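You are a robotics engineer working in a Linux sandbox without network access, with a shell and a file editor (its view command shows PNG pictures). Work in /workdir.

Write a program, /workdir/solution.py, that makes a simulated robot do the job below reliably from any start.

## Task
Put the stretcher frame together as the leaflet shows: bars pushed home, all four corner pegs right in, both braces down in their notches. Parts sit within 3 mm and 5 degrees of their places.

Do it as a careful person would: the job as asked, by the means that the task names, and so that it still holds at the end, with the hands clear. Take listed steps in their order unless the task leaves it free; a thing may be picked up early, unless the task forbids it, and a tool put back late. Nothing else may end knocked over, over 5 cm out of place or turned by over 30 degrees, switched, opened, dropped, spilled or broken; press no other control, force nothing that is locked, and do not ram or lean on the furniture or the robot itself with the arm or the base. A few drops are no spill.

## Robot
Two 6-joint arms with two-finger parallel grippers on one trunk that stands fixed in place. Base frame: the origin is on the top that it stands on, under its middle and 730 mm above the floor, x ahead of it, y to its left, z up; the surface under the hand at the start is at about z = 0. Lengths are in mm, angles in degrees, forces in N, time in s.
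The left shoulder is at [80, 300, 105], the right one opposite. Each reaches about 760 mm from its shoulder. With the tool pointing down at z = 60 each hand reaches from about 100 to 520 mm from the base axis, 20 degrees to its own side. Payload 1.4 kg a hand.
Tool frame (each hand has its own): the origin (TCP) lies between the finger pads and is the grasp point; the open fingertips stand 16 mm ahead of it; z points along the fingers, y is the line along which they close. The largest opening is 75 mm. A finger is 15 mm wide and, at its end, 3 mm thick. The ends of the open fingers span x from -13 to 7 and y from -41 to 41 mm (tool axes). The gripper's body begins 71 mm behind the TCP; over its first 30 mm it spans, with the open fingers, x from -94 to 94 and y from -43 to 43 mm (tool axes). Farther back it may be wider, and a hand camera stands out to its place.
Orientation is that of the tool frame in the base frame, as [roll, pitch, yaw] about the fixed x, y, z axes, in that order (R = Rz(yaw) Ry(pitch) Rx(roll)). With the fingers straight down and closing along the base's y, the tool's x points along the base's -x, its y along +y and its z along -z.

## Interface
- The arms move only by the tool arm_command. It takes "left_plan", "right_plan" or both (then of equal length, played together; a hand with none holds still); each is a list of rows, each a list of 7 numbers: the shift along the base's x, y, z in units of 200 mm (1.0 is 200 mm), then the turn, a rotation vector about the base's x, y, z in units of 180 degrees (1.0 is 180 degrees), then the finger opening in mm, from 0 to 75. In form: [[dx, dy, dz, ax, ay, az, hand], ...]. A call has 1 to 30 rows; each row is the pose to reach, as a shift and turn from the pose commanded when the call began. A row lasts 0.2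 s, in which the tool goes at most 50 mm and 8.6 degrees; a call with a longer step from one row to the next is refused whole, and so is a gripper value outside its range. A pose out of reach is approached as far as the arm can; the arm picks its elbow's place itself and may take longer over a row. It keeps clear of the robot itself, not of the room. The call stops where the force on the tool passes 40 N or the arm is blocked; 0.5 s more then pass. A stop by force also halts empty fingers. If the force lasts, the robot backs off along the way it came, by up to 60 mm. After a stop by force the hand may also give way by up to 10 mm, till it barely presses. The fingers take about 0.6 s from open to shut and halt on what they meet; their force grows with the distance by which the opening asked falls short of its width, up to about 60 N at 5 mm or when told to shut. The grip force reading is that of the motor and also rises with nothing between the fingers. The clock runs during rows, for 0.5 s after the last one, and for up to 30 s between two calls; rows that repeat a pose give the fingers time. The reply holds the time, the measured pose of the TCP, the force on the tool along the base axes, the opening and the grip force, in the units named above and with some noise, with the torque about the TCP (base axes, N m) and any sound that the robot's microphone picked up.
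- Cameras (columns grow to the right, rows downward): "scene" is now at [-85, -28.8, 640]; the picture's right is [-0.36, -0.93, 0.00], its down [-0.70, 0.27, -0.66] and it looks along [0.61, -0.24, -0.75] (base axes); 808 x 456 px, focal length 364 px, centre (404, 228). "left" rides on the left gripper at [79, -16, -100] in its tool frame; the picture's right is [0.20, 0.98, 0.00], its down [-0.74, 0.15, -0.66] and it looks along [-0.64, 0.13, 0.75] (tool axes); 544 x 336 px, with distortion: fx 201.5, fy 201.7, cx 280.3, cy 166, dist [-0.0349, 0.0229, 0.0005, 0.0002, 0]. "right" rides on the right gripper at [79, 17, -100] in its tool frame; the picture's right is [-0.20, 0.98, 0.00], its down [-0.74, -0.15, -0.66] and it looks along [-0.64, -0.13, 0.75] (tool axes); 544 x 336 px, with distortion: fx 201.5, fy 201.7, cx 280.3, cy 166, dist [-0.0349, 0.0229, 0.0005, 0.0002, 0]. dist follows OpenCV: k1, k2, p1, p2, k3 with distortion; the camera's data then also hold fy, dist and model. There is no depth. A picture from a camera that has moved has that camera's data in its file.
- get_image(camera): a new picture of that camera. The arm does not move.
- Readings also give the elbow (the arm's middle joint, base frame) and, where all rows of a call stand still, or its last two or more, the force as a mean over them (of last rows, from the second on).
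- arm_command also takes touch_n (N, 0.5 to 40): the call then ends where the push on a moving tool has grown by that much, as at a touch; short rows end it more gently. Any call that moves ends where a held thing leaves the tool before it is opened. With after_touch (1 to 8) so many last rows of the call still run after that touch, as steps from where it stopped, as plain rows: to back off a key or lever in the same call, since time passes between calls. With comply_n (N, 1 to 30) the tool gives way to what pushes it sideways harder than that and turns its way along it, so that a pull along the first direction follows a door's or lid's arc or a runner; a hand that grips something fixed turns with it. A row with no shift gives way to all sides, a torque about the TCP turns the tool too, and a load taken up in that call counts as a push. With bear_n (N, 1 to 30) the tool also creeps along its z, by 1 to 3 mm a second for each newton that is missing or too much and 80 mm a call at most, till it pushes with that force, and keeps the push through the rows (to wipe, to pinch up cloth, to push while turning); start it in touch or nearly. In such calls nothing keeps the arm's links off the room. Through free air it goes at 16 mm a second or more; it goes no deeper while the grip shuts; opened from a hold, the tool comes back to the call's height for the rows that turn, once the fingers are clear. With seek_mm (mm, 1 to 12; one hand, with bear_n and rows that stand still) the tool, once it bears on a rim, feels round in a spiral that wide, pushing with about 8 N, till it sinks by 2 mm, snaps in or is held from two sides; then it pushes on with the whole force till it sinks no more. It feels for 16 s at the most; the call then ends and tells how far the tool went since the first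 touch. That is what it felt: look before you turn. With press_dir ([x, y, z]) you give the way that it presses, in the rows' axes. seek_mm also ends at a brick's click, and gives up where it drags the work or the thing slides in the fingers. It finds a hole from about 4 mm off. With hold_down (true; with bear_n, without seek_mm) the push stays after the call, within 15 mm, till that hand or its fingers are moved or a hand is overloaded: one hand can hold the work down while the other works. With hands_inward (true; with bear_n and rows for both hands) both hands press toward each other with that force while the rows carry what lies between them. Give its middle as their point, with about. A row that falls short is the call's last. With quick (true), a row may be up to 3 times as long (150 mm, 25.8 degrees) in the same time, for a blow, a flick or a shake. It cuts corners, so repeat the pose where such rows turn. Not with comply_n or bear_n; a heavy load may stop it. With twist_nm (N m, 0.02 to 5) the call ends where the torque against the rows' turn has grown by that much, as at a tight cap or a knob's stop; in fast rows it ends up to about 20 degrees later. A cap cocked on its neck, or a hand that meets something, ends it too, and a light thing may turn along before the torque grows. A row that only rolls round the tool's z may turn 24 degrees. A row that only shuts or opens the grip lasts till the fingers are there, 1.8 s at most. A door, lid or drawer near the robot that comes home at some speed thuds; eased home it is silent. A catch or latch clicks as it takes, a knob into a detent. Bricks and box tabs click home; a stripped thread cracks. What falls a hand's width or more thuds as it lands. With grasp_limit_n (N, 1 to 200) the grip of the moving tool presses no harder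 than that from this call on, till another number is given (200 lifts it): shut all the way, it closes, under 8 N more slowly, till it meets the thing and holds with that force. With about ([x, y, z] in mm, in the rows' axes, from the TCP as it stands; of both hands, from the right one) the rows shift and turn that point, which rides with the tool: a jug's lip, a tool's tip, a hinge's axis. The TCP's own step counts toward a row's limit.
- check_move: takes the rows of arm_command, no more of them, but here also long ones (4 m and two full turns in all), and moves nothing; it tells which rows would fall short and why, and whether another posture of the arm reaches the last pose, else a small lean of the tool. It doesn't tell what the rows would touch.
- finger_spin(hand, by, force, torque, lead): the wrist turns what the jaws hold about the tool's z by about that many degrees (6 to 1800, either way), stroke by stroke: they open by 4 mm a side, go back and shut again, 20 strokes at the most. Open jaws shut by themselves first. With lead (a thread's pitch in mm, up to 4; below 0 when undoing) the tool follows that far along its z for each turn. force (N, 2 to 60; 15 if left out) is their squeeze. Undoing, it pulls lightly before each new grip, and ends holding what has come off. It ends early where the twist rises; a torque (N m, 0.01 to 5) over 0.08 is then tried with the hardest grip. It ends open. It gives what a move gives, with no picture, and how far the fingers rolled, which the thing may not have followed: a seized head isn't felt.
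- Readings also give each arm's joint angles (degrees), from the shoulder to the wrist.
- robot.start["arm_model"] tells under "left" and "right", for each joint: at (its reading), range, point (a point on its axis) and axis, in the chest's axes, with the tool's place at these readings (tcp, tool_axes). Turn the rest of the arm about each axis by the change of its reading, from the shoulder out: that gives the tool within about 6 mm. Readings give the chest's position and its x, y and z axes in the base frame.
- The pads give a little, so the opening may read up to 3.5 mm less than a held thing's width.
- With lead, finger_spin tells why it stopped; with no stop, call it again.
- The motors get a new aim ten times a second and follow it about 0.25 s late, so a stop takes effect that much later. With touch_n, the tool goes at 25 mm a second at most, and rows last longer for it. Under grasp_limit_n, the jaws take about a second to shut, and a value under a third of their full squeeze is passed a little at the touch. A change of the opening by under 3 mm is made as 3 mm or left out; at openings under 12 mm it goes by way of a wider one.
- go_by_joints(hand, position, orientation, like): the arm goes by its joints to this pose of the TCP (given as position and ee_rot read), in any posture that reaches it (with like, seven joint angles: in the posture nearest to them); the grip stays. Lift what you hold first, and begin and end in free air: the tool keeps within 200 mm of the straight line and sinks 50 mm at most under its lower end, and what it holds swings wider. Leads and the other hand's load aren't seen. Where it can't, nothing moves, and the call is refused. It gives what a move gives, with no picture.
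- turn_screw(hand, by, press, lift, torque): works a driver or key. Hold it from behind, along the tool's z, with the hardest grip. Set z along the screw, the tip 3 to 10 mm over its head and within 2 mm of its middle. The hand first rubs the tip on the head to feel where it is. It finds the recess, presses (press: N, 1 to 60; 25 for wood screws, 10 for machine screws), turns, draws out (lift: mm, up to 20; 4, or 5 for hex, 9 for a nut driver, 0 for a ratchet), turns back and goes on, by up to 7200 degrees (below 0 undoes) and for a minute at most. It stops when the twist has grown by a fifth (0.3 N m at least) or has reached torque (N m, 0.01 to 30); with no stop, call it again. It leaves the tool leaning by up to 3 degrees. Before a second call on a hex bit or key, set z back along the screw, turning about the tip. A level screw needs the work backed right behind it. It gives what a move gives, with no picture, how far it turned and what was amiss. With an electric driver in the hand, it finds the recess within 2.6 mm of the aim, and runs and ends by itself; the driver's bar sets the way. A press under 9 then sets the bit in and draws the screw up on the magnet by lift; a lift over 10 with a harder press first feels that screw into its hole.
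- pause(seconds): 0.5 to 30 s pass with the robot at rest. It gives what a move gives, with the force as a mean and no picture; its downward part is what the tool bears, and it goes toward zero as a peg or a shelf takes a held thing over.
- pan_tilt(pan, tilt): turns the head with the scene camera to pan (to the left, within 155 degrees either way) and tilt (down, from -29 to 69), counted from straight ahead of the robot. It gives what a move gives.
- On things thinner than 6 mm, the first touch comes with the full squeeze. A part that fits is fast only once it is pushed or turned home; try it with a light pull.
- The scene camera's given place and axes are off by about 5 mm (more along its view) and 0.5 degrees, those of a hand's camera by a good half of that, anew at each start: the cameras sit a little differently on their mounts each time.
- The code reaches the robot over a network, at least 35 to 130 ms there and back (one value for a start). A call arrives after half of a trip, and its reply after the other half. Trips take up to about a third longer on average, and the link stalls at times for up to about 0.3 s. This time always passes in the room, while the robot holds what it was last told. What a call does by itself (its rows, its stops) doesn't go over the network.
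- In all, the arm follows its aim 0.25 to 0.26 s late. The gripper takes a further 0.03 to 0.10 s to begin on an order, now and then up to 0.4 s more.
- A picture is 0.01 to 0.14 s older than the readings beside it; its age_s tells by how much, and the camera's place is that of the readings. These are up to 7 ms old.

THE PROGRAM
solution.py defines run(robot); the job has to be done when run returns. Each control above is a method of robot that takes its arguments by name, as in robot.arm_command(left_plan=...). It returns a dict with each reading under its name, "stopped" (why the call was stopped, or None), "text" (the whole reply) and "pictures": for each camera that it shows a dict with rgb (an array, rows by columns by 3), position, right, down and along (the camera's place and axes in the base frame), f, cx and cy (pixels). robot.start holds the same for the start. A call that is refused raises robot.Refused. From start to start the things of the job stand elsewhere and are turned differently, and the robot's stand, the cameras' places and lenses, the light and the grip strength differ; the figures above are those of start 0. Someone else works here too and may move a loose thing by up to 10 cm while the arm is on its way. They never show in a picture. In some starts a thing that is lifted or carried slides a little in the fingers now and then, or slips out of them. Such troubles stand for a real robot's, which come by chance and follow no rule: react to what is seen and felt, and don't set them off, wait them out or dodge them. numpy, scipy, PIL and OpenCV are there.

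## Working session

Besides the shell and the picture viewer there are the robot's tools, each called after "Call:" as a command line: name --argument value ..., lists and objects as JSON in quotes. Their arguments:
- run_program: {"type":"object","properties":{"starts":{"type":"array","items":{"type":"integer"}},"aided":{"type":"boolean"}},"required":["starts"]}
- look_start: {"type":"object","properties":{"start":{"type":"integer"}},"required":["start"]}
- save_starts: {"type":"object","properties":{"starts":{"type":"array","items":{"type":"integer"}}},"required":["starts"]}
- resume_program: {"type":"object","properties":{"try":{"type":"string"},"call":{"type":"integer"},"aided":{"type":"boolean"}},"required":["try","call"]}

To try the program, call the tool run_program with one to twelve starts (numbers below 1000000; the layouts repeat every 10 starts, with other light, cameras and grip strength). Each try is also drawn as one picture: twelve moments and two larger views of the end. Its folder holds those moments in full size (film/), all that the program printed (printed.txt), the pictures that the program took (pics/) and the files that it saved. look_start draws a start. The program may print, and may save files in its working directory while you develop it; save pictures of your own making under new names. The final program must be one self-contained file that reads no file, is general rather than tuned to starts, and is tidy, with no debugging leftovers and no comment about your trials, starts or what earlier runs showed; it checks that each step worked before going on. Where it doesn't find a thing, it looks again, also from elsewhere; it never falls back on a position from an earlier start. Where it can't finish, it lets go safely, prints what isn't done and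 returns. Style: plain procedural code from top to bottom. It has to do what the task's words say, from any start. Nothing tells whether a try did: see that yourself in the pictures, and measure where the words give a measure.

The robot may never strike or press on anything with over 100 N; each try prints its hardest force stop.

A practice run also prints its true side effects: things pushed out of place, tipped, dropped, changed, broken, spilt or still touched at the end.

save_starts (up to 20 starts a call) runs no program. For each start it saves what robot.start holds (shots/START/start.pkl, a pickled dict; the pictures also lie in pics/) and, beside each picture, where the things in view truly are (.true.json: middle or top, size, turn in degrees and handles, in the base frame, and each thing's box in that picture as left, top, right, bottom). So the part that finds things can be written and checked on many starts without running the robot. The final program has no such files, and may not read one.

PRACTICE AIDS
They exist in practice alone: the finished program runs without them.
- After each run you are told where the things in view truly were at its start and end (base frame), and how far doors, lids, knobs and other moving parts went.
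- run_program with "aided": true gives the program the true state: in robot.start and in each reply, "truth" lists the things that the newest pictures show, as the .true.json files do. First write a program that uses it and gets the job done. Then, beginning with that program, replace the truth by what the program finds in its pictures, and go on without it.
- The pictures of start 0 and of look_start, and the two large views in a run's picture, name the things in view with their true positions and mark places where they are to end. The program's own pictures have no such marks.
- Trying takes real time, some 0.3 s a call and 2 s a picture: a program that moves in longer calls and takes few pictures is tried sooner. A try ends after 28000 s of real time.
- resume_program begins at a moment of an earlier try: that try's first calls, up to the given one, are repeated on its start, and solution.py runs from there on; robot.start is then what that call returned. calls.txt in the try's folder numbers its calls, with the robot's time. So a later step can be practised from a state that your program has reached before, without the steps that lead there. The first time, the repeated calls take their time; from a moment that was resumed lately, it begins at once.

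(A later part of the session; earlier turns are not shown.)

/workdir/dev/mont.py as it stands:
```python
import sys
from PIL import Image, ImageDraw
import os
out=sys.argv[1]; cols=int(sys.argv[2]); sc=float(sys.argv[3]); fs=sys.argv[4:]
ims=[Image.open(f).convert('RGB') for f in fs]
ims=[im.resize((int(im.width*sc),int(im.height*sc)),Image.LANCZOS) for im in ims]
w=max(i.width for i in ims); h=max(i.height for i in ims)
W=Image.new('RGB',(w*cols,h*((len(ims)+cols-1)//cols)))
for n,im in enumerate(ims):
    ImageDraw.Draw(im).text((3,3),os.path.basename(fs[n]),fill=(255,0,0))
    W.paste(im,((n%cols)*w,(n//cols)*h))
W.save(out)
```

Call:
run_program --starts '[40,41,42,43,44,45,46,47,48,49,52,55]'

```text
start 40: the program ran to its end; ended at 968 s after 576 calls; force stops 0; side effects: none; picture: runs/024_start40/film.png
truly, at the start (base frame, mm): long stretcher bar middle [250.0, -305.0, 23.0], turned 90.0 degrees; long stretcher bar middle [375.0, -680.0, 23.0], turned -179.0 degrees; short stretcher bar middle [385.0, -530.0, 23.0], turned 88.0 degrees; short stretcher bar middle [365.0, -80.0, 23.0], turned 92.0 degrees; short cross brace middle [375.0, -605.0, 18.0], turned 180.0 degrees; long cross brace middle [375.0, -5.0, 18.0], turned 180.0 degrees; corner peg middle [460.0, 80.0, 32.0], turned 90.0 degrees; corner peg middle [410.0, 80.0, 32.0], turned 90.0 degrees; corner peg middle [360.0, 80.0, 32.0], turned 90.0 degrees; corner peg middle [310.0, 80.0, 32.0], turned 90.0 degrees; leaflet middle [17.0, -629.0, 133.0], turned 89.0 degrees; peg holder middle [385.0, 80.0, 24.0], turned 90.0 degrees; work board middle [375.0, -305.0, 6.0], turned 90.0 degrees
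truly, at the end (base frame, mm): long stretcher bar middle [252.0, -300.0, 23.0], turned 90.0 degrees; long stretcher bar middle [457.0, -299.0, 23.0], turned 90.0 degrees; short stretcher bar middle [355.0, -431.0, 23.0], turned 90.0 degrees; short stretcher bar middle [354.0, -167.0, 23.0], turned 90.0 degrees; short cross brace middle [354.0, -300.0, 28.0], turned -180.0 degrees; long cross brace middle [355.0, -300.0, 28.0], turned 90.0 degrees; corner peg middle [457.0, -431.0, 30.0], turned 15.0 degrees; corner peg middle [456.0, -167.0, 30.0], turned 64.0 degrees; corner peg middle [253.0, -432.0, 30.0], turned 15.0 degrees; corner peg middle [251.0, -168.0, 30.0], turned 75.0 degrees; peg holder middle [385.0, 80.0, 24.0], turned 89.0 degrees; work board middle [375.0, -305.0, 6.0], turned 90.0 degrees; leaflet middle [17.0, -629.0, 133.0], turned 89.0 degrees
[304] found lb [ 384.8   -1.  -179.5] -> [ 354.5   42.3 -178.2]
[575] The frame is together.

start 41: the program ran to its end; ended at 1117 s after 671 calls; force stops 0; side effects: none; picture: runs/024_start41/film.png
truly, at the start (base frame, mm): long stretcher bar middle [251.0, -314.0, 23.0], turned 89.0 degrees; long stretcher bar middle [369.0, -691.0, 23.0], turned 180.0 degrees; short stretcher bar middle [382.0, -542.0, 23.0], turned 87.0 degrees; short stretcher bar middle [371.0, -91.0, 23.0], turned 91.0 degrees; short cross brace middle [371.0, -616.0, 18.0], turned 179.0 degrees; long cross brace middle [382.0, -16.0, 18.0], turned 179.0 degrees; corner peg middle [469.0, 67.0, 32.0], turned 89.0 degrees; corner peg middle [419.0, 68.0, 32.0], turned 89.0 degrees; corner peg middle [369.0, 69.0, 32.0], turned 89.0 degrees; corner peg middle [319.0, 70.0, 32.0], turned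 89.0 degrees; work board middle [376.0, -316.0, 6.0], turned 89.0 degrees; peg holder middle [394.0, 68.0, 24.0], turned 89.0 degrees
truly, at the end (base frame, mm): long stretcher bar middle [253.0, -301.0, 23.0], turned 88.0 degrees; long stretcher bar middle [458.0, -309.0, 23.0], turned 88.0 degrees; short stretcher bar middle [351.0, -438.0, 23.0], turned 88.0 degrees; short stretcher bar middle [361.0, -174.0, 23.0], turned 88.0 degrees; short cross brace middle [356.0, -305.0, 28.0], turned 178.0 degrees; long cross brace middle [356.0, -305.0, 28.0], turned 88.0 degrees; corner peg middle [453.0, -441.0, 30.0], turned 13.0 degrees; corner peg middle [462.0, -177.0, 30.0], turned 58.0 degrees; corner peg middle [249.0, -434.0, 30.0], turned 13.0 degrees; corner peg middle [258.0, -169.0, 30.0], turned 73.0 degrees; peg holder middle [397.0, 71.0, 24.0], turned 89.0 degrees; work board middle [376.0, -316.0, 6.0], turned 89.0 degrees; leaflet middle [24.0, -613.0, 133.0], turned 89.0 degrees
[33] Trouble: the right arm stopped: what it held has slipped out
[38] found S0 [365.8 -96.3   1.2] -> [360.8 -96.3   0.4]
[121] Trouble: the short bar isn't where it was
[126] found S1 [ 378.9 -548.    -2.8] -> [ 416.3 -455.2   -1.5]
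[670] The frame is together.

start 42: the program ran to its end; ended at 961 s after 548 calls; force stops 0; side effects: none; picture: runs/024_start42/film.png
truly, at the start (base frame, mm): long stretcher bar middle [254.0, -312.0, 23.0], turned 90.0 degrees; long stretcher bar middle [382.0, -686.0, 23.0], turned -179.0 degrees; short stretcher bar middle [391.0, -536.0, 23.0], turned 88.0 degrees; short stretcher bar middle [368.0, -86.0, 23.0], turned 92.0 degrees; short cross brace middle [381.0, -611.0, 18.0], turned -180.0 degrees; long cross brace middle [377.0, -11.0, 18.0], turned -180.0 degrees; corner peg middle [462.0, 75.0, 32.0], turned 90.0 degrees; corner peg middle [412.0, 75.0, 32.0], turned 90.0 degrees; corner peg middle [362.0, 74.0, 32.0], turned 90.0 degrees; corner peg middle [312.0, 74.0, 32.0], turned 90.0 degrees; work board middle [379.0, -311.0, 6.0], turned 90.0 degrees; peg holder middle [387.0, 74.0, 24.0], turned 90.0 degrees
truly, at the end (base frame, mm): long stretcher bar middle [253.0, -302.0, 23.0], turned 90.0 degrees; long stretcher bar middle [458.0, -303.0, 23.0], turned 90.0 degrees; short stretcher bar middle [355.0, -435.0, 23.0], turned 90.0 degrees; short stretcher bar middle [356.0, -170.0, 23.0], turned 90.0 degrees; short cross brace middle [355.0, -302.0, 28.0], turned 180.0 degrees; long cross brace middle [356.0, -302.0, 28.0], turned 90.0 degrees; corner peg middle [457.0, -435.0, 30.0], turned 15.0 degrees; corner peg middle [458.0, -171.0, 30.0], turned 63.0 degrees; corner peg middle [252.0, -434.0, 30.0], turned 15.0 degrees; corner peg middle [254.0, -170.0, 30.0], turned 75.0 degrees; peg holder middle [391.0, 76.0, 24.0], turned 91.0 degrees; work board middle [379.0, -311.0, 6.0], turned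 90.0 degrees; leaflet middle [45.0, -623.0, 133.0], turned 84.0 degrees
[547] The frame is together.

start 43: the program ran to its end; ended at 1168 s after 704 calls; force stops 0; side effects: none; picture: runs/024_start43/film.png
truly, at the start (base frame, mm): long stretcher bar middle [250.0, -305.0, 23.0], turned 90.0 degrees; long stretcher bar middle [375.0, -680.0, 23.0], turned -179.0 degrees; short stretcher bar middle [385.0, -530.0, 23.0], turned 88.0 degrees; short stretcher bar middle [365.0, -80.0, 23.0], turned 92.0 degrees; short cross brace middle [375.0, -605.0, 18.0], turned 180.0 degrees; long cross brace middle [375.0, -5.0, 18.0], turned 180.0 degrees; corner peg middle [460.0, 80.0, 32.0], turned 90.0 degrees; corner peg middle [410.0, 80.0, 32.0], turned 90.0 degrees; corner peg middle [360.0, 80.0, 32.0], turned 90.0 degrees; corner peg middle [310.0, 80.0, 32.0], turned 90.0 degrees; work board middle [375.0, -305.0, 6.0], turned 90.0 degrees; peg holder middle [385.0, 80.0, 24.0], turned 90.0 degrees
truly, at the end (base frame, mm): long stretcher bar middle [248.0, -296.0, 23.0], turned 89.0 degrees; long stretcher bar middle [453.0, -298.0, 23.0], turned 89.0 degrees; short stretcher bar middle [349.0, -429.0, 23.0], turned 89.0 degrees; short stretcher bar middle [352.0, -165.0, 23.0], turned 89.0 degrees; short cross brace middle [350.0, -296.0, 28.0], turned 179.0 degrees; long cross brace middle [351.0, -296.0, 28.0], turned 89.0 degrees; corner peg middle [451.0, -430.0, 30.0], turned 15.0 degrees; corner peg middle [454.0, -166.0, 30.0], turned 60.0 degrees; corner peg middle [247.0, -428.0, 30.0], turned 15.0 degrees; corner peg middle [250.0, -164.0, 30.0], turned 70.0 degrees; peg holder middle [387.0, 81.0, 24.0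], turned 90.0 degrees; work board middle [375.0, -305.0, 6.0], turned 90.0 degrees; leaflet middle [65.0, -661.0, 133.0], turned 95.0 degrees
[294] Trouble: the hand doesn't get to where it should
[703] The frame is together.

start 44: the program ran to its end; ended at 989 s after 584 calls; force stops 0; side effects: none; picture: runs/024_start44/film.png
truly, at the start (base frame, mm): long stretcher bar middle [250.0, -305.0, 23.0], turned 90.0 degrees; long stretcher bar middle [375.0, -680.0, 23.0], turned -179.0 degrees; short stretcher bar middle [385.0, -530.0, 23.0], turned 88.0 degrees; short stretcher bar middle [365.0, -80.0, 23.0], turned 92.0 degrees; short cross brace middle [375.0, -605.0, 18.0], turned 180.0 degrees; long cross brace middle [375.0, -5.0, 18.0], turned 180.0 degrees; corner peg middle [460.0, 80.0, 32.0], turned 90.0 degrees; corner peg middle [410.0, 80.0, 32.0], turned 90.0 degrees; corner peg middle [360.0, 80.0, 32.0], turned 90.0 degrees; corner peg middle [310.0, 80.0, 32.0], turned 90.0 degrees; work board middle [375.0, -305.0, 6.0], turned 90.0 degrees; peg holder middle [385.0, 80.0, 24.0], turned 90.0 degrees
truly, at the end (base frame, mm): long stretcher bar middle [249.0, -292.0, 23.0], turned 89.0 degrees; long stretcher bar middle [453.0, -296.0, 23.0], turned 89.0 degrees; short stretcher bar middle [348.0, -427.0, 23.0], turned 89.0 degrees; short stretcher bar middle [353.0, -162.0, 23.0], turned 89.0 degrees; short cross brace middle [351.0, -293.0, 28.0], turned 179.0 degrees; long cross brace middle [351.0, -293.0, 28.0], turned 89.0 degrees; corner peg middle [451.0, -428.0, 30.0], turned 44.0 degrees; corner peg middle [455.0, -164.0, 30.0], turned 60.0 degrees; corner peg middle [247.0, -424.0, 30.0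], turned 14.0 degrees; corner peg middle [251.0, -160.0, 30.0], turned 68.0 degrees; peg holder middle [389.0, 82.0, 24.0], turned 90.0 degrees; work board middle [375.0, -305.0, 6.0], turned 90.0 degrees; leaflet middle [23.0, -642.0, 133.0], turned 96.0 degrees
[16] Trouble: the short bar isn't where it was
[21] found S0 [368.  -76.9   1.8] -> [308.3 -53.5   1.9]
[583] The frame is together.

start 45: the program ran to its end; ended at 1592 s after 976 calls; force stops 0; side effects: none; picture: runs/024_start45/film.png
truly, at the start (base frame, mm): long stretcher bar middle [306.0, -292.0, 23.0], turned 90.0 degrees; long stretcher bar middle [433.0, -666.0, 23.0], turned -179.0 degrees; short stretcher bar middle [442.0, -516.0, 23.0], turned 88.0 degrees; short stretcher bar middle [419.0, -66.0, 23.0], turned 92.0 degrees; short cross brace middle [433.0, -591.0, 18.0], turned -180.0 degrees; long cross brace middle [428.0, 9.0, 18.0], turned -180.0 degrees; corner peg middle [513.0, 94.0, 32.0], turned 90.0 degrees; corner peg middle [463.0, 94.0, 32.0], turned 90.0 degrees; corner peg middle [413.0, 93.0, 32.0], turned 90.0 degrees; corner peg middle [363.0, 93.0, 32.0], turned 90.0 degrees; leaflet middle [83.0, -636.0, 133.0], turned 101.0 degrees; peg holder middle [438.0, 94.0, 24.0], turned 90.0 degrees; work board middle [431.0, -291.0, 6.0], turned 90.0 degrees
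truly, at the end (base frame, mm): long stretcher bar middle [276.0, -286.0, 23.0], turned 91.0 degrees; long stretcher bar middle [480.0, -284.0, 23.0], turned 91.0 degrees; short stretcher bar middle [380.0, -418.0, 23.0], turned 91.0 degrees; short stretcher bar middle [376.0, -153.0, 23.0], turned 91.0 degrees; short cross brace middle [379.0, -285.0, 28.0], turned -179.0 degrees; long cross brace middle [428.0, 9.0, 18.0], turned -180.0 degrees; corner peg middle [482.0, -416.0, 30.0], turned 32.0 degrees; corner peg middle [478.0, -152.0, 30.0], turned 65.0 degrees; corner peg middle [278.0, -419.0, 30.0], turned 16.0 degrees; corner peg middle [274.0, -154.0, 30.0], turned 76.0 degrees; peg holder middle [440.0, 96.0, 24.0], turned 89.0 degrees; leaflet middle [83.0, -636.0, 133.0], turned 101.0 degrees; work board middle [431.0, -291.0, 6.0], turned 90.0 degrees
[405] Trouble: the holder isn't where it was
[411] found h [449.2  93.3 179.8] -> [448.   92.  179.8]
[432] Trouble: the holder isn't where it was
[438] found h [ 447.7   92.9 -180. ] -> [447.8  91.8 179.8]
[458] Trouble: the holder isn't where it was
[464] found h [ 448.2   92.7 -180. ] -> [448.   91.7 179.9]
[746] Trouble: the short bar isn't where it was
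[752] found S1 [ 385.8 -423.7    1. ] -> [ 385.9 -423.4    1.1]
[770] Trouble: the short bar isn't where it was
[776] found S1 [ 385.7 -423.6    0.9] -> [ 386.  -423.4    1.1]
[794] Trouble: the short bar isn't where it was
[800] found S1 [ 385.7 -423.6    0.9] -> [ 386.1 -423.5    1.1]
[819] Trouble: the short bar isn't where it was
[825] found S1 [ 385.9 -423.6    0.9] -> [ 386.1 -423.5    1.1]
[841] Trouble: the short bar isn't where it was
[847] found S1 [ 386.  -423.7    0.9] -> [ 386.1 -423.5    1.1]
[868] Trouble: the short bar isn't where it was
[874] found S1 [ 385.8 -423.7    0.9] -> [ 386.1 -423.5    1.1]
[893] Trouble: the short bar isn't where it was
[899] found S1 [ 386.  -423.7    0.9] -> [ 386.1 -423.5    1.1]
[920] Trouble: the short bar isn't where it was
[926] found S1 [ 385.4 -423.6    0.9] -> [ 386.  -423.5    1.1]
[947] Trouble: the short bar isn't where it was
[953] found S1 [ 385.7 -423.6    0.9] -> [ 386.1 -423.6    1.1]
[973] Trouble: the short bar isn't where it was
[975] Not done: the long brace isn't down.

start 46: the program ran to its end; ended at 1155 s after 686 calls; force stops 0; side effects: none; picture: runs/024_start46/film.png
truly, at the start (base frame, mm): long stretcher bar middle [249.0, -296.0, 23.0], turned 91.0 degrees; long stretcher bar middle [380.0, -669.0, 23.0], turned -178.0 degrees; short stretcher bar middle [387.0, -519.0, 23.0], turned 89.0 degrees; short stretcher bar middle [360.0, -69.0, 23.0], turned 93.0 degrees; short cross brace middle [379.0, -594.0, 18.0], turned -179.0 degrees; long cross brace middle [369.0, 6.0, 18.0], turned -179.0 degrees; corner peg middle [452.0, 93.0, 32.0], turned 91.0 degrees; corner peg middle [402.0, 92.0, 32.0], turned 91.0 degrees; corner peg middle [352.0, 91.0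, 32.0], turned 91.0 degrees; corner peg middle [302.0, 90.0, 32.0], turned 91.0 degrees; work board middle [374.0, -294.0, 6.0], turned 91.0 degrees; peg holder middle [377.0, 91.0, 24.0], turned 91.0 degrees
truly, at the end (base frame, mm): long stretcher bar middle [248.0, -295.0, 23.0], turned 92.0 degrees; long stretcher bar middle [452.0, -288.0, 23.0], turned 92.0 degrees; short stretcher bar middle [354.0, -424.0, 23.0], turned 92.0 degrees; short stretcher bar middle [346.0, -160.0, 23.0], turned 92.0 degrees; short cross brace middle [350.0, -291.0, 28.0], turned -178.0 degrees; long cross brace middle [350.0, -291.0, 28.0], turned 92.0 degrees; corner peg middle [456.0, -421.0, 30.0], turned 47.0 degrees; corner peg middle [448.0, -156.0, 30.0], turned 63.0 degrees; corner peg middle [252.0, -427.0, 30.0], turned 17.0 degrees; corner peg middle [244.0, -163.0, 30.0], turned 77.0 degrees; peg holder middle [382.0, 90.0, 24.0], turned 89.0 degrees; work board middle [374.0, -294.0, 6.0], turned 91.0 degrees; leaflet middle [39.0, -645.0, 133.0], turned 84.0 degrees
[685] The frame is together.

start 47: the program ran to its end; ended at 1016 s after 616 calls; force stops 0; side effects: none; picture: runs/024_start47/film.png
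truly, at the start (base frame, mm): long stretcher bar middle [247.0, -304.0, 23.0], turned 90.0 degrees; long stretcher bar middle [372.0, -679.0, 23.0], turned -179.0 degrees; short stretcher bar middle [382.0, -529.0, 23.0], turned 88.0 degrees; short stretcher bar middle [363.0, -79.0, 23.0], turned 92.0 degrees; short cross brace middle [372.0, -604.0, 18.0], turned 180.0 degrees; long cross brace middle [373.0, -4.0, 18.0], turned 180.0 degrees; corner peg middle [458.0, 80.0, 32.0], turned 90.0 degrees; corner peg middle [408.0, 81.0, 32.0], turned 90.0 degrees; corner peg middle [358.0, 81.0, 32.0], turned 90.0 degrees; corner peg middle [308.0, 81.0, 32.0], turned 90.0 degrees; leaflet middle [29.0, -624.0, 133.0], turned 78.0 degrees; peg holder middle [383.0, 81.0, 24.0], turned 90.0 degrees; work board middle [372.0, -304.0, 6.0], turned 90.0 degrees
truly, at the end (base frame, mm): long stretcher bar middle [247.0, -299.0, 23.0], turned 90.0 degrees; long stretcher bar middle [452.0, -298.0, 23.0], turned 90.0 degrees; short stretcher bar middle [350.0, -431.0, 23.0], turned 90.0 degrees; short stretcher bar middle [349.0, -167.0, 23.0], turned 90.0 degrees; short cross brace middle [350.0, -298.0, 28.0], turned -180.0 degrees; long cross brace middle [350.0, -297.0, 28.0], turned 90.0 degrees; corner peg middle [452.0, -430.0, 30.0], turned 23.0 degrees; corner peg middle [451.0, -166.0, 30.0], turned 64.0 degrees; corner peg middle [248.0, -431.0, 30.0], turned 15.0 degrees; corner peg middle [247.0, -167.0, 30.0], turned 50.0 degrees; peg holder middle [393.0, 80.0, 24.0], turned 90.0 degrees; work board middle [372.0, -304.0, 6.0], turned 90.0 degrees; leaflet middle [29.0, -624.0, 133.0], turned 78.0 degrees
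[615] The frame is together.

start 48: the program ran to its end; ended at 1258 s after 779 calls; force stops 0; side effects: none; picture: runs/024_start48/film.png
truly, at the start (base frame, mm): long stretcher bar middle [296.0, -297.0, 23.0], turned 90.0 degrees; long stretcher bar middle [424.0, -671.0, 23.0], turned -179.0 degrees; short stretcher bar middle [433.0, -521.0, 23.0], turned 88.0 degrees; short stretcher bar middle [410.0, -71.0, 23.0], turned 92.0 degrees; short cross brace middle [424.0, -596.0, 18.0], turned -180.0 degrees; long cross brace middle [419.0, 4.0, 18.0], turned -180.0 degrees; corner peg middle [503.0, 89.0, 32.0], turned 90.0 degrees; corner peg middle [453.0, 89.0, 32.0], turned 90.0 degrees; corner peg middle [403.0, 89.0, 32.0], turned 90.0 degrees; corner peg middle [353.0, 88.0, 32.0], turned 90.0 degrees; leaflet middle [65.0, -634.0, 133.0], turned 94.0 degrees; peg holder middle [428.0, 89.0, 24.0], turned 90.0 degrees; work board middle [421.0, -296.0, 6.0], turned 90.0 degrees; tape measure middle [-145.0, -885.0, 33.0], turned -70.0 degrees
truly, at the end (base frame, mm): long stretcher bar middle [266.0, -295.0, 23.0], turned 91.0 degrees; long stretcher bar middle [471.0, -292.0, 23.0], turned 91.0 degrees; short stretcher bar middle [371.0, -425.0, 23.0], turned 91.0 degrees; short stretcher bar middle [367.0, -160.0, 23.0], turned 91.0 degrees; short cross brace middle [369.0, -294.0, 28.0], turned -179.0 degrees; long cross brace middle [369.0, -294.0, 28.0], turned 91.0 degrees; corner peg middle [473.0, -424.0, 30.0], turned 46.0 degrees; corner peg middle [469.0, -159.0, 30.0], turned 76.0 degrees; corner peg middle [269.0, -427.0, 30.0], turned 16.0 degrees; corner peg middle [265.0, -163.0, 30.0], turned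 76.0 degrees; peg holder middle [430.0, 94.0, 24.0], turned 90.0 degrees; leaflet middle [65.0, -634.0, 133.0], turned 94.0 degrees; work board middle [421.0, -296.0, 6.0], turned 90.0 degrees
[634] Trouble: the right arm stopped: what it held has slipped out
[639] found sb [ 430.9 -597.4    0.4] -> [ 423.3 -597.9   -0.9]
[778] The frame is together.

start 49: the program ran to its end; ended at 382 s after 242 calls; force stops 0; side effects: none; picture: runs/024_start49/film.png
truly, at the start (base frame, mm): long stretcher bar middle [250.0, -305.0, 23.0], turned 90.0 degrees; long stretcher bar middle [375.0, -680.0, 23.0], turned -179.0 degrees; short stretcher bar middle [385.0, -530.0, 23.0], turned 88.0 degrees; short stretcher bar middle [365.0, -80.0, 23.0], turned 92.0 degrees; short cross brace middle [375.0, -605.0, 18.0], turned 180.0 degrees; long cross brace middle [375.0, -5.0, 18.0], turned 180.0 degrees; corner peg middle [460.0, 80.0, 32.0], turned 90.0 degrees; corner peg middle [410.0, 80.0, 32.0], turned 90.0 degrees; corner peg middle [360.0, 80.0, 32.0], turned 90.0 degrees; corner peg middle [310.0, 80.0, 32.0], turned 90.0 degrees; leaflet middle [45.0, -662.0, 133.0], turned 88.0 degrees; peg holder middle [385.0, 80.0, 24.0], turned 90.0 degrees; work board middle [375.0, -305.0, 6.0], turned 90.0 degrees
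truly, at the end (base frame, mm): long stretcher bar middle [250.0, -305.0, 23.0], turned 90.0 degrees; long stretcher bar middle [455.0, -310.0, 23.0], turned 91.0 degrees; short stretcher bar middle [352.0, -440.0, 23.0], turned 89.0 degrees; short stretcher bar middle [352.0, -171.0, 23.0], turned 90.0 degrees; short cross brace middle [375.0, -605.0, 18.0], turned 180.0 degrees; long cross brace middle [375.0, -5.0, 18.0], turned 180.0 degrees; corner peg middle [460.0, 80.0, 32.0], turned 90.0 degrees; corner peg middle [410.0, 80.0, 32.0], turned 90.0 degrees; corner peg middle [360.0, 80.0, 32.0], turned 90.0 degrees; corner peg middle [310.0, 80.0, 32.0], turned 90.0 degrees; work board middle [375.0, -305.0, 6.0], turned 90.0 degrees; peg holder middle [385.0, 80.0, 24.0], turned 90.0 degrees; leaflet middle [45.0, -662.0, 133.0], turned 88.0 degrees
[241] Trouble: the arm can't reach [ 305. -521.  150.]
[241] Trouble: the arm can't reach [ 305. -521.  150.]
[241] Not done: the second long bar isn't home; a corner peg isn't in; a corner peg isn't in; a corner peg isn't in; a corner peg isn't in; the short brace isn't down; the long brace isn't down.

start 52: the program ran to its end; ended at 1234 s after 703 calls; force stops 0; side effects: none; picture: runs/024_start52/film.png
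truly, at the start (base frame, mm): long stretcher bar middle [254.0, -312.0, 23.0], turned 90.0 degrees; long stretcher bar middle [382.0, -686.0, 23.0], turned -179.0 degrees; short stretcher bar middle [391.0, -536.0, 23.0], turned 88.0 degrees; short stretcher bar middle [368.0, -86.0, 23.0], turned 92.0 degrees; short cross brace middle [381.0, -611.0, 18.0], turned -180.0 degrees; long cross brace middle [377.0, -11.0, 18.0], turned -180.0 degrees; corner peg middle [462.0, 75.0, 32.0], turned 90.0 degrees; corner peg middle [412.0, 75.0, 32.0], turned 90.0 degrees; corner peg middle [362.0, 74.0, 32.0], turned 90.0 degrees; corner peg middle [312.0, 74.0, 32.0], turned 90.0 degrees; work board middle [379.0, -311.0, 6.0], turned 90.0 degrees; peg holder middle [387.0, 74.0, 24.0], turned 90.0 degrees
truly, at the end (base frame, mm): long stretcher bar middle [255.0, -299.0, 23.0], turned 90.0 degrees; long stretcher bar middle [460.0, -297.0, 23.0], turned 90.0 degrees; short stretcher bar middle [359.0, -431.0, 23.0], turned 90.0 degrees; short stretcher bar middle [356.0, -166.0, 23.0], turned 90.0 degrees; short cross brace middle [358.0, -298.0, 28.0], turned -180.0 degrees; long cross brace middle [358.0, -299.0, 28.0], turned 91.0 degrees; corner peg middle [461.0, -430.0, 30.0], turned 16.0 degrees; corner peg middle [458.0, -165.0, 30.0], turned 62.0 degrees; corner peg middle [256.0, -431.0, 30.0], turned 16.0 degrees; corner peg middle [254.0, -167.0, 30.0], turned 67.0 degrees; peg holder middle [387.0, 75.0, 24.0], turned 90.0 degrees; work board middle [379.0, -311.0, 6.0], turned 90.0 degrees; leaflet middle [45.0, -623.0, 133.0], turned 84.0 degrees
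[702] The frame is together.

start 55: the program ran to its end; ended at 1200 s after 723 calls; force stops 0; side effects: none; picture: runs/024_start55/film.png
truly, at the start (base frame, mm): long stretcher bar middle [306.0, -292.0, 23.0], turned 90.0 degrees; long stretcher bar middle [433.0, -666.0, 23.0], turned -179.0 degrees; short stretcher bar middle [442.0, -516.0, 23.0], turned 88.0 degrees; short stretcher bar middle [419.0, -66.0, 23.0], turned 92.0 degrees; short cross brace middle [433.0, -591.0, 18.0], turned -180.0 degrees; long cross brace middle [428.0, 9.0, 18.0], turned -180.0 degrees; corner peg middle [513.0, 94.0, 32.0], turned 90.0 degrees; corner peg middle [463.0, 94.0, 32.0], turned 90.0 degrees; corner peg middle [413.0, 93.0, 32.0], turned 90.0 degrees; corner peg middle [363.0, 93.0, 32.0], turned 90.0 degrees; leaflet middle [83.0, -636.0, 133.0], turned 101.0 degrees; peg holder middle [438.0, 94.0, 24.0], turned 90.0 degrees; work board middle [431.0, -291.0, 6.0], turned 90.0 degrees; tape measure middle [-145.0, -885.0, 33.0], turned -70.0 degrees
truly, at the end (base frame, mm): long stretcher bar middle [270.0, -283.0, 23.0], turned 87.0 degrees; long stretcher bar middle [481.0, -288.0, 23.0], turned 90.0 degrees; short stretcher bar middle [365.0, -418.0, 23.0], turned 88.0 degrees; short stretcher bar middle [380.0, -153.0, 23.0], turned 89.0 degrees; short cross brace middle [433.0, -591.0, 18.0], turned -180.0 degrees; long cross brace middle [428.0, 9.0, 18.0], turned -180.0 degrees; corner peg middle [526.0, 92.0, 32.0], turned 86.0 degrees; corner peg middle [476.0, 94.0, 32.0], turned 93.0 degrees; corner peg middle [263.0, -414.0, 30.0], turned 18.0 degrees; corner peg middle [278.0, -151.0, 30.0], turned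 71.0 degrees; peg holder middle [451.0, 94.0, 24.0], turned 88.0 degrees; leaflet middle [83.0, -636.0, 133.0], turned 101.0 degrees; work board middle [431.0, -291.0, 6.0], turned 90.0 degrees
[475] Trouble: the hand doesn't get to where it should
[487] Trouble: the peg isn't where it was
[521] Trouble: the long bar isn't where it was
[526] found A [ 271.2 -285.9  -89.3] -> [ 272.6 -285.2  -89.1]
[529] Trouble: the long bar isn't where it was
[534] found A [ 271.4 -286.   -89.2] -> [ 272.6 -285.4  -89.2]
[537] Trouble: the long bar isn't where it was
[542] found A [ 271.3 -286.2  -89.3] -> [ 272.6 -285.5  -89.2]
[545] Trouble: the long bar isn't where it was
[550] found A [ 271.3 -286.1  -89.3] -> [ 272.6 -285.6  -89.2]
[553] Trouble: the long bar isn't where it was
[558] found A [ 271.3 -286.3  -89.3] -> [ 272.6 -285.6  -89.2]
[561] Trouble: the long bar isn't where it was
[566] found A [ 271.3 -286.2  -89.3] -> [ 272.6 -285.4  -89.2]
[582] Trouble: the long bar isn't where it was
[588] found A [ 271.9 -286.6  -89.2] -> [ 272.7 -286.   -89.2]
[603] Trouble: the long bar isn't where it was
[609] found A [ 271.7 -287.   -89.2] -> [ 269.1 -284.6  -90.8]
[635] Trouble: the peg isn't where it was
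[681] Trouble: the long bar isn't where it was
[686] found A [ 266.7 -284.6  -90.8] -> [ 268.6 -284.3  -90.8]
[697] Trouble: the long bar isn't where it was
[722] Not done: a short bar isn't home; a corner peg isn't in; a corner peg isn't in; a corner peg isn't in; the short brace isn't down; the long brace isn't down.
```

```bash
cd /workdir; tail -30 runs/024_start49/looks.txt | cut -c1-200; tail -8 runs/024_start49/calls.txt | cut -c1-300; head -20 runs/024_start49/printed.txt
```

```text
[241] STEP the second long bar isn't home
[241] STEP the second long bar isn't home
[241] STEP the second long bar isn't home
[241] STEP the second long bar isn't home
[241] STEP the second long bar isn't home
[241] STEP the second long bar isn't home
[241] STEP the second long bar isn't home
[241] STEP the second long bar isn't home
[241] STEP the second long bar isn't home
[241] STEP the second long bar isn't home
[241] STEP the second long bar isn't home
[241] STEP the second long bar isn't home
[241] STEP the second long bar isn't home
[241] STEP the second long bar isn't home
[241] STEP the second long bar isn't home
[241] STEP the second long bar isn't home
[241] STEP the second long bar isn't home
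[241] STEP the second long bar isn't home
[241] STEP the second long bar isn't home
[241] STEP the second long bar isn't home
[241] STEP the second long bar isn't home
[241] STEP the second long bar isn't home
[241] STEP the second long bar isn't home
[241] STEP the second long bar isn't home
[241] STEP the second long bar isn't home
[241] STEP the second long bar isn't home
[241] STEP the second long bar isn't home
[241] Trouble: the arm can't reach [ 305. -521.  150.]
[241] Trouble: the arm can't reach [ 305. -521.  150.]
[241] Not done: the second long bar isn't home; a corner peg isn't in; a corner peg isn't in; a corner peg isn't in; a corner peg isn't in; the short brace isn't down; the long brace isn't down.
235 371.2 s arm_command
236 373.1 s arm_command
237 375.8 s arm_command
238 379.1 s arm_command
239 379.2 s get_image
240 381.8 s arm_command
241 381.9 s get_image
242 382.4 s get_image
[241] Trouble: the arm can't reach [ 305. -521.  150.]
[241] Trouble: the arm can't reach [ 305. -521.  150.]
[241] Not done: the second long bar isn't home; a corner peg isn't in; a corner peg isn't in; a corner peg isn't in; a corner peg isn't in; the short brace isn't down; the long brace isn't down.
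```

```bash
cd /workdir && grep -n "" runs/024_start45/looks.txt | awk -F'[][]' '$2>=385 && $2<=412 || $2>=715 && $2<=772' | cut -c1-200; echo; awk -F'[][]' '$2>=430 && $2<=530' runs/024_start55/looks.txt | cut -c1-200
```

```text
154:  [386] look [ 1.5  1.4  0.3 -0.6  0.2  0.1] bd:61/1.0 lb:47/0.9 h:106/0.7 p0:18/1.0 p1:19/1.0 p2:32/1.0
155:  [393] look [ 1.1 -0.3 -1.2 -0.2  0.1  0.2] bd:63/1.0 lb:70/1.0 h:68/0.7 p0:12/1.0 p2:27/0.9
156:  [396] look [-0.1  0.4 -0.2  0.1  0.1  0.1] bd:61/1.0 lb:87/1.0 h:56/0.6 p2:27/1.0
157:  [398] look [-0.3 -0.3  0.9  0.1 -0.  -0. ] bd:64/1.0 lb:103/1.0 h:55/0.6 p2:26/0.9
158:  [405] look [ 0.2 -0.5  0.1  0.1 -0.  -0. ] bd:64/1.0 lb:72/1.0 h:55/0.5 p2:27/1.0
159:  [405] look [ 0.2 -0.5  0.1  0.1 -0.  -0. ] bd:64/1.0 lb:72/1.0 h:55/0.5 p2:27/0.9
160:  [405] look [ 1.  -0.4  0.3  0.  -0.1 -0.1] bd:38/1.0 lb:68/1.0 h:33/0.6 p2:24/0.9
161:  [405] look [ 1.4 -0.2  0.1 -0.1 -0.  -0.1] bd:65/1.0 lb:66/1.0 h:33/0.6 p2:35/0.6
162:[405] Trouble: the holder isn't where it was
163:  [411] look 0 holder:54/1.0
164:  [411] look 0 holder:54/1.0
165:[411] found h [449.2  93.3 179.8] -> [448.   92.  179.8]
322:  [716] look [ 0.8  0.5 -0.1 -0.1  0.1 -0. ] bd:60/1.0 B:30/1.0 S1:50/1.0 sb:79/0.8 p0:39/1.0
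323:  [718] look [ 0.6  0.2  0.1 -0.1 -0.   0.1] bd:66/1.0 B:53/1.0 S1:145/1.0 sb:85/0.9 p0:32/1.0
324:  [720] look [ 1.  -0.  -0.5 -0.  -0.  -0. ] bd:91/1.0 A:194/1.0 B:48/0.9 S0:165/1.0 S1:116/1.0 sb:70/0.9 p1:28/1.0 p2:36/1.0
325:  [722] look [-0.3 -0.1  0.5  0.   0.1  0. ] bd:90/1.0 A:225/1.0 B:29/1.0 S0:184/1.0 S1:125/1.0 sb:67/1.0 p1:29/1.0 p2:41/1.0
326:  [725] look [-0.2  0.  -0.6 -0.   0.  -0. ] bd:89/1.0 A:160/0.9 B:34/1.0 S0:182/1.0 S1:124/1.0 sb:46/0.8 p1:30/1.0 p2:42/1.0
327:[725] hover 1 [ 0.1  0.7 -1.2  0.1 -0.3 -2. ]
328:  [729] look [ 0.8  0.2  0.6  0.  -0.1 -0.1] bd:78/1.0 A:166/1.0 B:26/1.0 S0:170/1.0 S1:146/1.0 sb:45/0.6 p1:24/1.0 p2:25/1.0
329:[729] short brace True [ 1.  -0.7 -1.1  1.   0.7 -0.2] frame moved [-0.1  2.5 -0.8] 2.8(1) -1.5(-0)
330:  [734] look [ 0.2  0.4 -0.2  0.1  0.1 -0.1] bd:32/0.9 A:160/1.0 B:42/1.0 S0:105/1.0 lb:142/0.9 S1:106/1.0 sb:65/0.8 h:28/1.0 p0:15/1.0 p1:17/1.0 p2:35/1.0 p3:36/1.0
331:  [736] look [-0.4 -0.7  0.1 -0.   0.2 -0.1] bd:46/1.0 A:152/1.0 B:91/0.9 S0:144/1.0 lb:28/0.9 S1:92/1.0 sb:56/0.9 p1:20/1.0 p2:36/1.0
332:[736] frame A [ 281.8 -292.2  -89.2] S0 [0.29, 0.43, 0.0] S1 [-0.0, -0.98, 0.16] B [0.53, 0.06, -0.04] sb [1.49, -0.42, 0.16]
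333:[736] front [ 1.4 -0.7 -0.8  1.4  0.4 -0.3] lap 1.37
334:  [738] look [ 0.7 -1.4 -0.2 -0.   0.5 -0.1] bd:13/1.0 A:70/0.9 B:97/0.8 S0:53/1.0 S1:60/0.9 sb:110/1.0 p1:17/1.0 p2:14/1.0 p3:38/1.0
335:[738] frame A [ 281.6 -292.2  -89.2] S0 [0.47, 0.31, 0.05] S1 [0.19, -0.89, 0.15] B [0.59, 0.41, -0.09] sb [1.28, -0.4, 0.12]
336:[738] side [ 1.  -0.6 -0.3  1.   0.4 -0.1] lap 0.97
337:[738] STEP the long brace isn't down
338:  [740] look [ 0.  -0.4 -0.  -0.2 -0.1 -0. ] bd:31/1.0 A:137/1.0 B:43/1.0 S0:106/1.0 lb:134/0.9 S1:107/1.0 sb:64/0.8 h:24/1.0 p0:15/1.0 p1:17/1.0 p2:35/1.0 p3:35/1.0
339:  [742] look [-0.4 -0.4  0.3  0.1  0.1 -0. ] bd:46/1.0 A:150/1.0 B:92/1.0 S0:146/1.0 lb:21/0.9 S1:92/1.0 sb:58/0.9 p1:21/1.0 p2:36/1.0
340:[742] frame A [ 281.8 -292.2  -89.1] S0 [0.29, 0.3, 0.07] S1 [0.1, -1.15, 0.16] B [0.6, 0.15, -0.08] sb [1.14, -0.51, 0.13]
341:[742] gaps [0.1 1.  1.4 0.2] [ 0.2 -0.1 -0.  -0.2] 0.6
342:  [744] look [-0.4 -0.6 -0.1 -0.3  0.2 -0.1] bd:16/1.0 A:47/1.0 B:42/0.9 S1:208/0.9 p0:39/1.0 p2:33/1.0
343:  [746] look [0.8 0.2 0.  0.1 0.1 0. ] bd:16/1.0 A:55/1.0 B:32/1.0 S1:270/0.6 p0:40/1.0 p2:34/1.0
344:  [746] look [ 0.8  0.2  0.   0.2  0.1 -0. ] bd:16/1.0 A:55/1.0 B:32/1.0 S1:270/0.6 p0:40/1.0 p2:34/1.0
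345:  [746] look [ 0.7  0.3  0.   0.2  0.1 -0. ] bd:16/1.0 A:56/1.0 B:32/1.0 S1:272/0.6 p0:40/1.0 p2:34/1.0
346:  [746] look [ 0.5  0.1 -0.1  0.4  0.  -0. ] bd:17/1.0 A:122/0.6 B:106/0.5 S1:272/0.6 p0:41/1.0 p2:32/1.0
347:[746] Trouble: the short bar isn't where it was
348:  [752] look 0 short bar:69/1.0
349:  [752] look 0 
350:[752] found S1 [ 385.8 -423.7    1. ] -> [ 385.9 -423.4    1.1]
351:  [754] look [ 0.5 -0.   1.1  0.2 -0.2 -0.2] bd:30/0.9 A:37/0.8 B:110/0.7 S0:92/0.8 lb:106/1.0 sb:117/1.0 h:27/1.0 p1:20/1.0 p3:35/1.0
352:  [756] look [-0.8 -0.8 -0.1 -0.1  0.1 -0.1] bd:16/0.8 A:217/0.9 B:65/0.9 S0:65/1.0 lb:138/0.6 S1:120/1.0 sb:46/0.8 h:70/0.8 p0:16/1.0 p1:17/1.0 p2:38/1.0 p3:36/1.0
353:  [758] look [-0.4 -0.7 -0.2  0.   0.1 -0.1] bd:79/1.0 A:60/0.9 B:113/1.0 S0:108/1.0 S1:99/1.0 sb:54/0.9 p0:18/1.0 p1:31/1.0 p2:28/1.0
354:  [760] look [ 1.  -0.4 -0.2 -0.   0.1  0.1] bd:128/1.0 B:78/1.0 S1:67/1.0 p0:29/1.0
355:[760] STEP the long brace isn't down
356:  [762] look [-0.1  0.4  0.1  0.1  0.1  0. ] bd:46/1.0 A:151/0.9 B:86/1.0 S0:143/1.0 lb:32/0.9 S1:94/1.0 sb:57/1.0 p1:20/1.0 p2:36/1.0 p3:15/1.0
357:  [764] look [ 0.7  0.4  0.1  0.1 -0.1 -0. ] bd:74/1.0 A:89/1.0 B:48/1.0 S0:106/1.0 lb:142/0.7 S1:108/1.0 sb:69/0.8 h:26/1.0 p0:15/1.0 p1:17/1.0 p2:36/1.0 p3:35/1.0
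358:[764] frame A [ 281.7 -292.1  -89.2] S0 [0.32, 0.12, 0.03] S1 [0.27, -1.19, 0.09] B [0.68, 0.17, -0.07] sb [1.34, -0.71, 0.15]
359:[764] gaps [0.  0.8 1.3 0.3] [ 0.3 -0.1  0.2 -0.3] 0.7
360:  [766] look [-0.3 -0.1  0.4 -0.3  0.1 -0.1] bd:17/0.8 A:48/1.0 B:42/1.0 S1:195/0.9 p0:36/1.0 p2:33/1.0
361:  [768] look [ 0.2 -0.2 -0.2  0.1  0.1  0. ] bd:16/1.0 A:57/1.0 B:38/1.0 S1:239/0.9 p0:43/1.0 p2:33/1.0
362:  [770] look [ 0.3 -0.3 -0.   0.   0.   0. ] bd:18/1.0 A:61/1.0 B:35/1.0 S1:268/0.6 p0:33/1.0 p2:37/1.0
363:  [770] look [ 0.4 -0.3 -0.   0.   0.  -0. ] bd:18/1.0 A:61/1.0 B:35/1.0 S1:267/0.6 p0:33/1.0 p2:37/1.0
364:  [770] look [ 0.2 -0.2 -0.1  0.  -0.   0. ] bd:18/1.0 A:62/1.0 B:35/1.0 S1:269/0.6 p0:33/1.0 p2:36/1.0
365:  [770] look [ 0.1 -0.2 -0.   0.2 -0.1  0. ] bd:18/1.0 A:130/0.6 B:113/0.5 S1:269/0.6 p0:33/1.0 p2:36/1.0
366:[770] Trouble: the short bar isn't where it was

  [431] look [-1.1 -0.  -0.8  0.1 -0.1 -0.1] bd:64/1.0 lb:126/1.0 h:118/0.8 p2:27/1.0
  [433] look [ 0.1 -0.2  1.1  0.2 -0.2 -0. ] bd:64/1.0 lb:127/1.0 h:116/0.7 p2:25/1.0
  [440] look [-0.2 -0.5  0.1  0.2 -0.  -0. ] bd:66/1.0 lb:128/1.0 h:124/0.6 p2:27/0.9
  [442] look [-1.5  0.6  0.1 -0.1 -0.1 -0.1] bd:62/1.0 lb:119/1.0 h:116/0.6 p0:13/1.0 p1:15/1.0 p2:15/0.9
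  [442] look [-1.6  0.6  0.1 -0.1 -0.1 -0.1] bd:61/1.0 lb:117/1.0 h:116/0.6 p0:13/1.0 p1:15/1.0 p2:15/0.9
  [442] look [-0.   0.1 -0.   0.2 -0.   0. ] bd:61/1.0 lb:127/1.0 h:116/0.6 p0:13/1.0 p1:15/1.0 p2:15/0.9
  [442] look [ 0.2  0.   0.   0.2 -0.   0. ] bd:62/1.0 lb:129/1.0 p0:13/1.0 p1:15/1.0 p2:16/0.9
  [444] look [ 0.7  1.6  0.4 -0.9  0.2 -0.2] bd:54/1.0 lb:108/1.0 h:104/0.9 p0:20/1.0 p1:29/1.0 p2:23/1.0
  [446] look [ 0.   1.3 -1.7  0.  -0.2 -0. ] bd:153/0.8 A:130/1.0 B:170/1.0 S1:88/1.0 sb:46/1.0 p2:24/1.0
  [448] look [ 0.4 -0.  -0.3 -0.1 -0.  -0. ] bd:170/0.9 A:155/1.0 B:158/1.0 S1:76/1.0 sb:36/1.0 p2:20/1.0
  [454] look [-0.1  0.2 -0.4  0.   0.   0.1] bd:159/1.0 A:150/1.0 B:157/1.0 S1:80/1.0 sb:39/1.0 p2:24/1.0
  [461] look [ 0.2 -0.1  0.2 -0.  -0.2 -0.1] bd:166/0.9 A:156/1.0 B:161/1.0 S1:76/1.0 sb:41/1.0 p2:24/1.0
  [468] look [-0.1  0.1 -0.7  0.1 -0.   0. ] bd:162/0.9 A:155/1.0 B:161/1.0 S1:77/1.0 sb:41/1.0 p2:24/1.0
  [475] look [ 0.3  0.2  0.1  0.  -0.1 -0. ] bd:167/0.9 A:157/1.0 B:161/1.0 S1:75/1.0 sb:40/1.0 p2:24/1.0
[475] Trouble: the hand doesn't get to where it should
[477] STEP a corner peg isn't in
  [479] look [ 0.  -0.2 -0.1 -0.1  0.   0. ] bd:164/0.9 A:159/1.0 B:157/1.0 S1:77/1.0 sb:35/1.0 p2:23/1.0
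  [480] look [-0.   0.  -0.1 -0.  -0.   0. ] bd:164/0.9 A:159/1.0 B:157/1.0 S1:77/1.0 sb:35/1.0 p2:22/0.9
[480] hover [-0.   0.   2.5]
[483] peg 13.4(3) 13.7(-4) 15.2(-2)
  [487] look [-0.1  0.2 -0.1 -0.  -0.1  0. ] bd:156/0.9 A:135/0.9 B:161/1.0 S1:86/0.9 sb:48/1.0 p2:30/0.1
  [487] look [-0.1  0.2 -0.1 -0.  -0.1  0. ] bd:156/0.9 A:135/0.9 B:161/1.0 S1:85/0.9 sb:48/1.0 p2:29/0.1
  [487] look [-0.1  0.4 -0.2 -0.  -0.1  0. ] bd:155/0.9 A:136/0.8 B:161/1.0 S1:85/0.9 sb:48/1.0 p2:30/0.2
  [487] look [-0.1  0.4 -0.2 -0.  -0.1 -0. ] bd:154/0.9 A:149/0.6 B:161/1.0 S1:89/0.9 sb:48/1.0 p2:30/0.2
[487] Trouble: the peg isn't where it was
  [490] look [ 1.3 -0.3  0.7  0.1 -0.2  0. ] bd:73/1.0 B:101/1.0 S1:117/1.0 sb:57/1.0
  [492] look [-0.7  0.9 -0.1  0.  -0.   0.2] bd:114/1.0 A:128/0.7 B:186/1.0 S0:102/1.0 S1:104/1.0 sb:71/1.0
  [494] look [-0.   0.9 -0.   0.1 -0.3  0.1] bd:108/1.0 A:145/0.8 B:73/1.0 S0:86/1.0 S1:131/1.0 lb:178/0.9 sb:68/0.9 h:67/1.0 p1:19/1.0 p3:35/1.0
  [496] look [-0.3  0.3  0.2  0.  -0.1 -0.2] bd:44/1.0 A:36/0.9 B:157/1.0 S0:70/0.9 lb:96/1.0 h:35/1.0 p3:36/1.0
[496] STEP a corner peg isn't in
  [498] look [-0.5 -0.3 -0.6 -0.1  0.1  0. ] bd:29/1.0 A:242/0.8 B:60/1.0 S0:106/1.0 S1:107/1.0 lb:136/0.7 sb:113/1.0 h:26/1.0 p3:36/1.0
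  [500] look [ 0.6  0.3  0.4 -0.1 -0.2  0. ] bd:167/1.0 A:183/0.8 B:114/1.0 S0:147/1.0 S1:95/1.0 lb:27/0.6 sb:143/1.0
  [500] look [ 0.6  0.3  0.4 -0.1 -0.2  0. ] bd:167/1.0 A:183/0.8 B:114/1.0 S0:147/1.0 S1:93/1.0 lb:27/0.6 sb:143/1.0
  [500] look [ 0.6  0.3  0.4 -0.1 -0.2  0. ] bd:167/1.0 A:186/0.8 B:114/1.0 S0:147/1.0 S1:93/1.0 lb:28/0.6 sb:144/1.0
  [500] look [ 0.6  0.3  0.4 -0.1 -0.2  0. ] bd:167/1.0 A:187/0.8 B:114/1.0 S0:147/1.0 S1:93/1.0 sb:143/1.0
[500] frame A [ 271.2 -285.9  -89.3] S0 [-0.06, 0.24, -0.47] S1 [-0.24, -0.63, -0.35] B [0.99, -0.1, -0.09]
[500] gaps [1.1 0.4 0.  0.2] [ 0.  -0.  -0.2 -0.2] 1.0
[500] peg tilt 30 48
  [502] look [-1.2  1.   0.4 -0.2  0.1 -0. ] bd:55/1.0 lb:52/1.0 h:99/1.0 p0:20/1.0 p1:28/1.0
  [506] look [ 0.  -0.1 -0.6 -0.1 -0.   0.1] bd:61/1.0 lb:115/1.0 h:112/1.0 p1:32/1.0
  [508] look [-0.2  0.2  0.7  0.2  0.   0.1] bd:58/0.8 lb:77/1.0 h:110/1.0 p1:27/1.0
  [515] look [ 0.1 -0.5  0.1  0.3  0.1 -0. ] lb:124/1.0 h:61/1.0 p1:31/1.0
  [517] look [-0.6  0.1  0.1  0.3 -0.1  0. ] bd:25/1.0 lb:83/1.0 h:76/1.0 p1:15/0.9
  [519] look [-0.1  0.1 -0.2 -0.5  0.  -0. ] bd:47/1.0 lb:62/1.0 h:88/1.0 p0:25/1.0 p1:18/0.9
  [521] look [-0.9 -0.4 -0.4 -0.3  0.  -0.1] bd:149/1.0 A:122/0.6 B:169/1.0 S1:86/1.0 sb:51/1.0 p1:26/0.9
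  [521] look [-0.9 -0.4 -0.4 -0.3  0.  -0.1] bd:149/0.9 A:121/0.6 B:169/1.0 S1:86/1.0 sb:51/1.0 p1:27/0.9
  [521] look [-0.9 -0.5 -0.4 -0.3  0.  -0.1] bd:149/1.0 A:127/0.6 B:169/1.0 S1:90/0.9 sb:51/1.0 p1:27/0.9
  [521] look [-1.  -0.5 -0.7 -0.3 -0.1 -0.1] bd:149/1.0 A:127/0.6 B:169/1.0 S1:164/0.6 sb:51/1.0 p1:27/0.9
[521] Trouble: the long bar isn't where it was
  [526] look 0 long bar:99/0.9
  [526] look 0 long bar:50/1.0
[526] found A [ 271.2 -285.9  -89.3] -> [ 272.6 -285.2  -89.1]
[526] STEP a corner peg isn't in
  [527] look [-0.2  0.8  0.2 -0.1 -0.1  0.1] bd:68/1.0 A:27/1.0 B:155/1.0 S0:78/1.0 lb:78/1.0 h:30/1.0 p1:26/0.9 p3:29/1.0
  [529] look [ 0.6  0.8 -0.3  0.2 -0.2 -0. ] bd:148/1.0 A:128/0.6 B:165/1.0 S1:91/0.9 sb:48/1.0 p1:25/0.9
  [529] look [ 0.6  0.8 -0.3  0.2 -0.2 -0. ] bd:148/1.0 A:128/0.6 B:165/1.0 S1:91/0.9 sb:48/1.0 p1:25/0.9
  [529] look [ 0.6  0.8 -0.3  0.2 -0.2 -0. ] bd:148/1.0 A:128/0.6 B:165/1.0 S1:91/0.9 sb:48/1.0 p1:25/0.9
  [529] look [ 0.6  0.7 -0.6  0.2 -0.3 -0. ] bd:148/1.0 A:128/0.6 B:165/1.0 S1:161/0.6 sb:48/1.0 p1:25/0.9
[529] Trouble: the long bar isn't where it was
```

```bash
cd /workdir && python3 dev/mont.py tmp/m.png 2 0.9 runs/024_start45/ov/0398.jpg runs/024_start45/ov/0768.jpg runs/024_start55/ov/0480.jpg runs/024_start55/ov/0487.jpg; awk -F'[][]' '$2>=190 && $2<=241' runs/024_start49/looks.txt | uniq | cut -c1-200
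```

```text
  [195] look [-0.  -0.6  0.2 -0.1  0.1 -0. ] S0:65/1.0 B:124/0.6 A:96/0.9 S1:40/0.9
  [201] look [-0.5  0.3  0.5  0.1  0.1  0. ] S0:67/1.0 B:126/0.6 A:96/0.9 S1:37/1.0
  [207] look [ 0.6 -0.2  0.   0.  -0.1  0. ] bd:18/0.9 S0:65/1.0 B:126/0.6 A:95/1.0 S1:40/1.0
  [213] look [ 0.2  0.1  0.1 -0.  -0.  -0.1] bd:21/1.0 S0:65/1.0 B:124/0.6 A:95/1.0 S1:39/1.0
  [218] look [-0.1 -0.  -0.4 -0.  -0.   0. ] bd:26/1.0 B:123/0.9 A:111/0.9 sb:39/1.0 S1:55/0.9
  [220] look [-3.2 -0.1 -1.5 -0.  -0.1 -0.1] B:399/1.0 S1:91/0.9
  [225] look [ 1.4  0.4  0.8  0.  -0.   0. ] B:497/0.9 S1:96/0.8
  [227] look [ 0.3 -0.3 -0.1 -0.1  0.1 -0.1] B:494/0.9 S1:95/0.9
  [234] look [-0.5  0.3  0.2  0.1  0.2 -0. ] B:490/0.8 S1:56/0.9
  [239] look [ 0.4  0.3 -0.1 -0.1 -0.1 -0. ] bd:55/1.0 S0:113/1.0 B:66/1.0 lb:103/1.0 A:254/1.0 sb:118/1.0 S1:105/1.0
  [241] look [ 0.1  0.  -0.1 -0.   0.  -0.1] bd:79/1.0 S0:145/1.0 B:111/1.0 A:205/1.0 sb:147/1.0 S1:93/1.0
[241] frame A [ 247.3 -309.8  -90.4] S0 [0.25, 2.09, 0.11] S1 [-0.17, -3.05, -1.36] B [4.99, 1.39, 0.48]
[241] STEP the second long bar isn't home
[241] Trouble: the arm can't reach [ 305. -521.  150.]
[241] Not done: the second long bar isn't home; a corner peg isn't in; a corner peg isn't in; a corner peg isn't in; a corner peg isn't in; the short brace isn't down; the long brace isn't down.
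```

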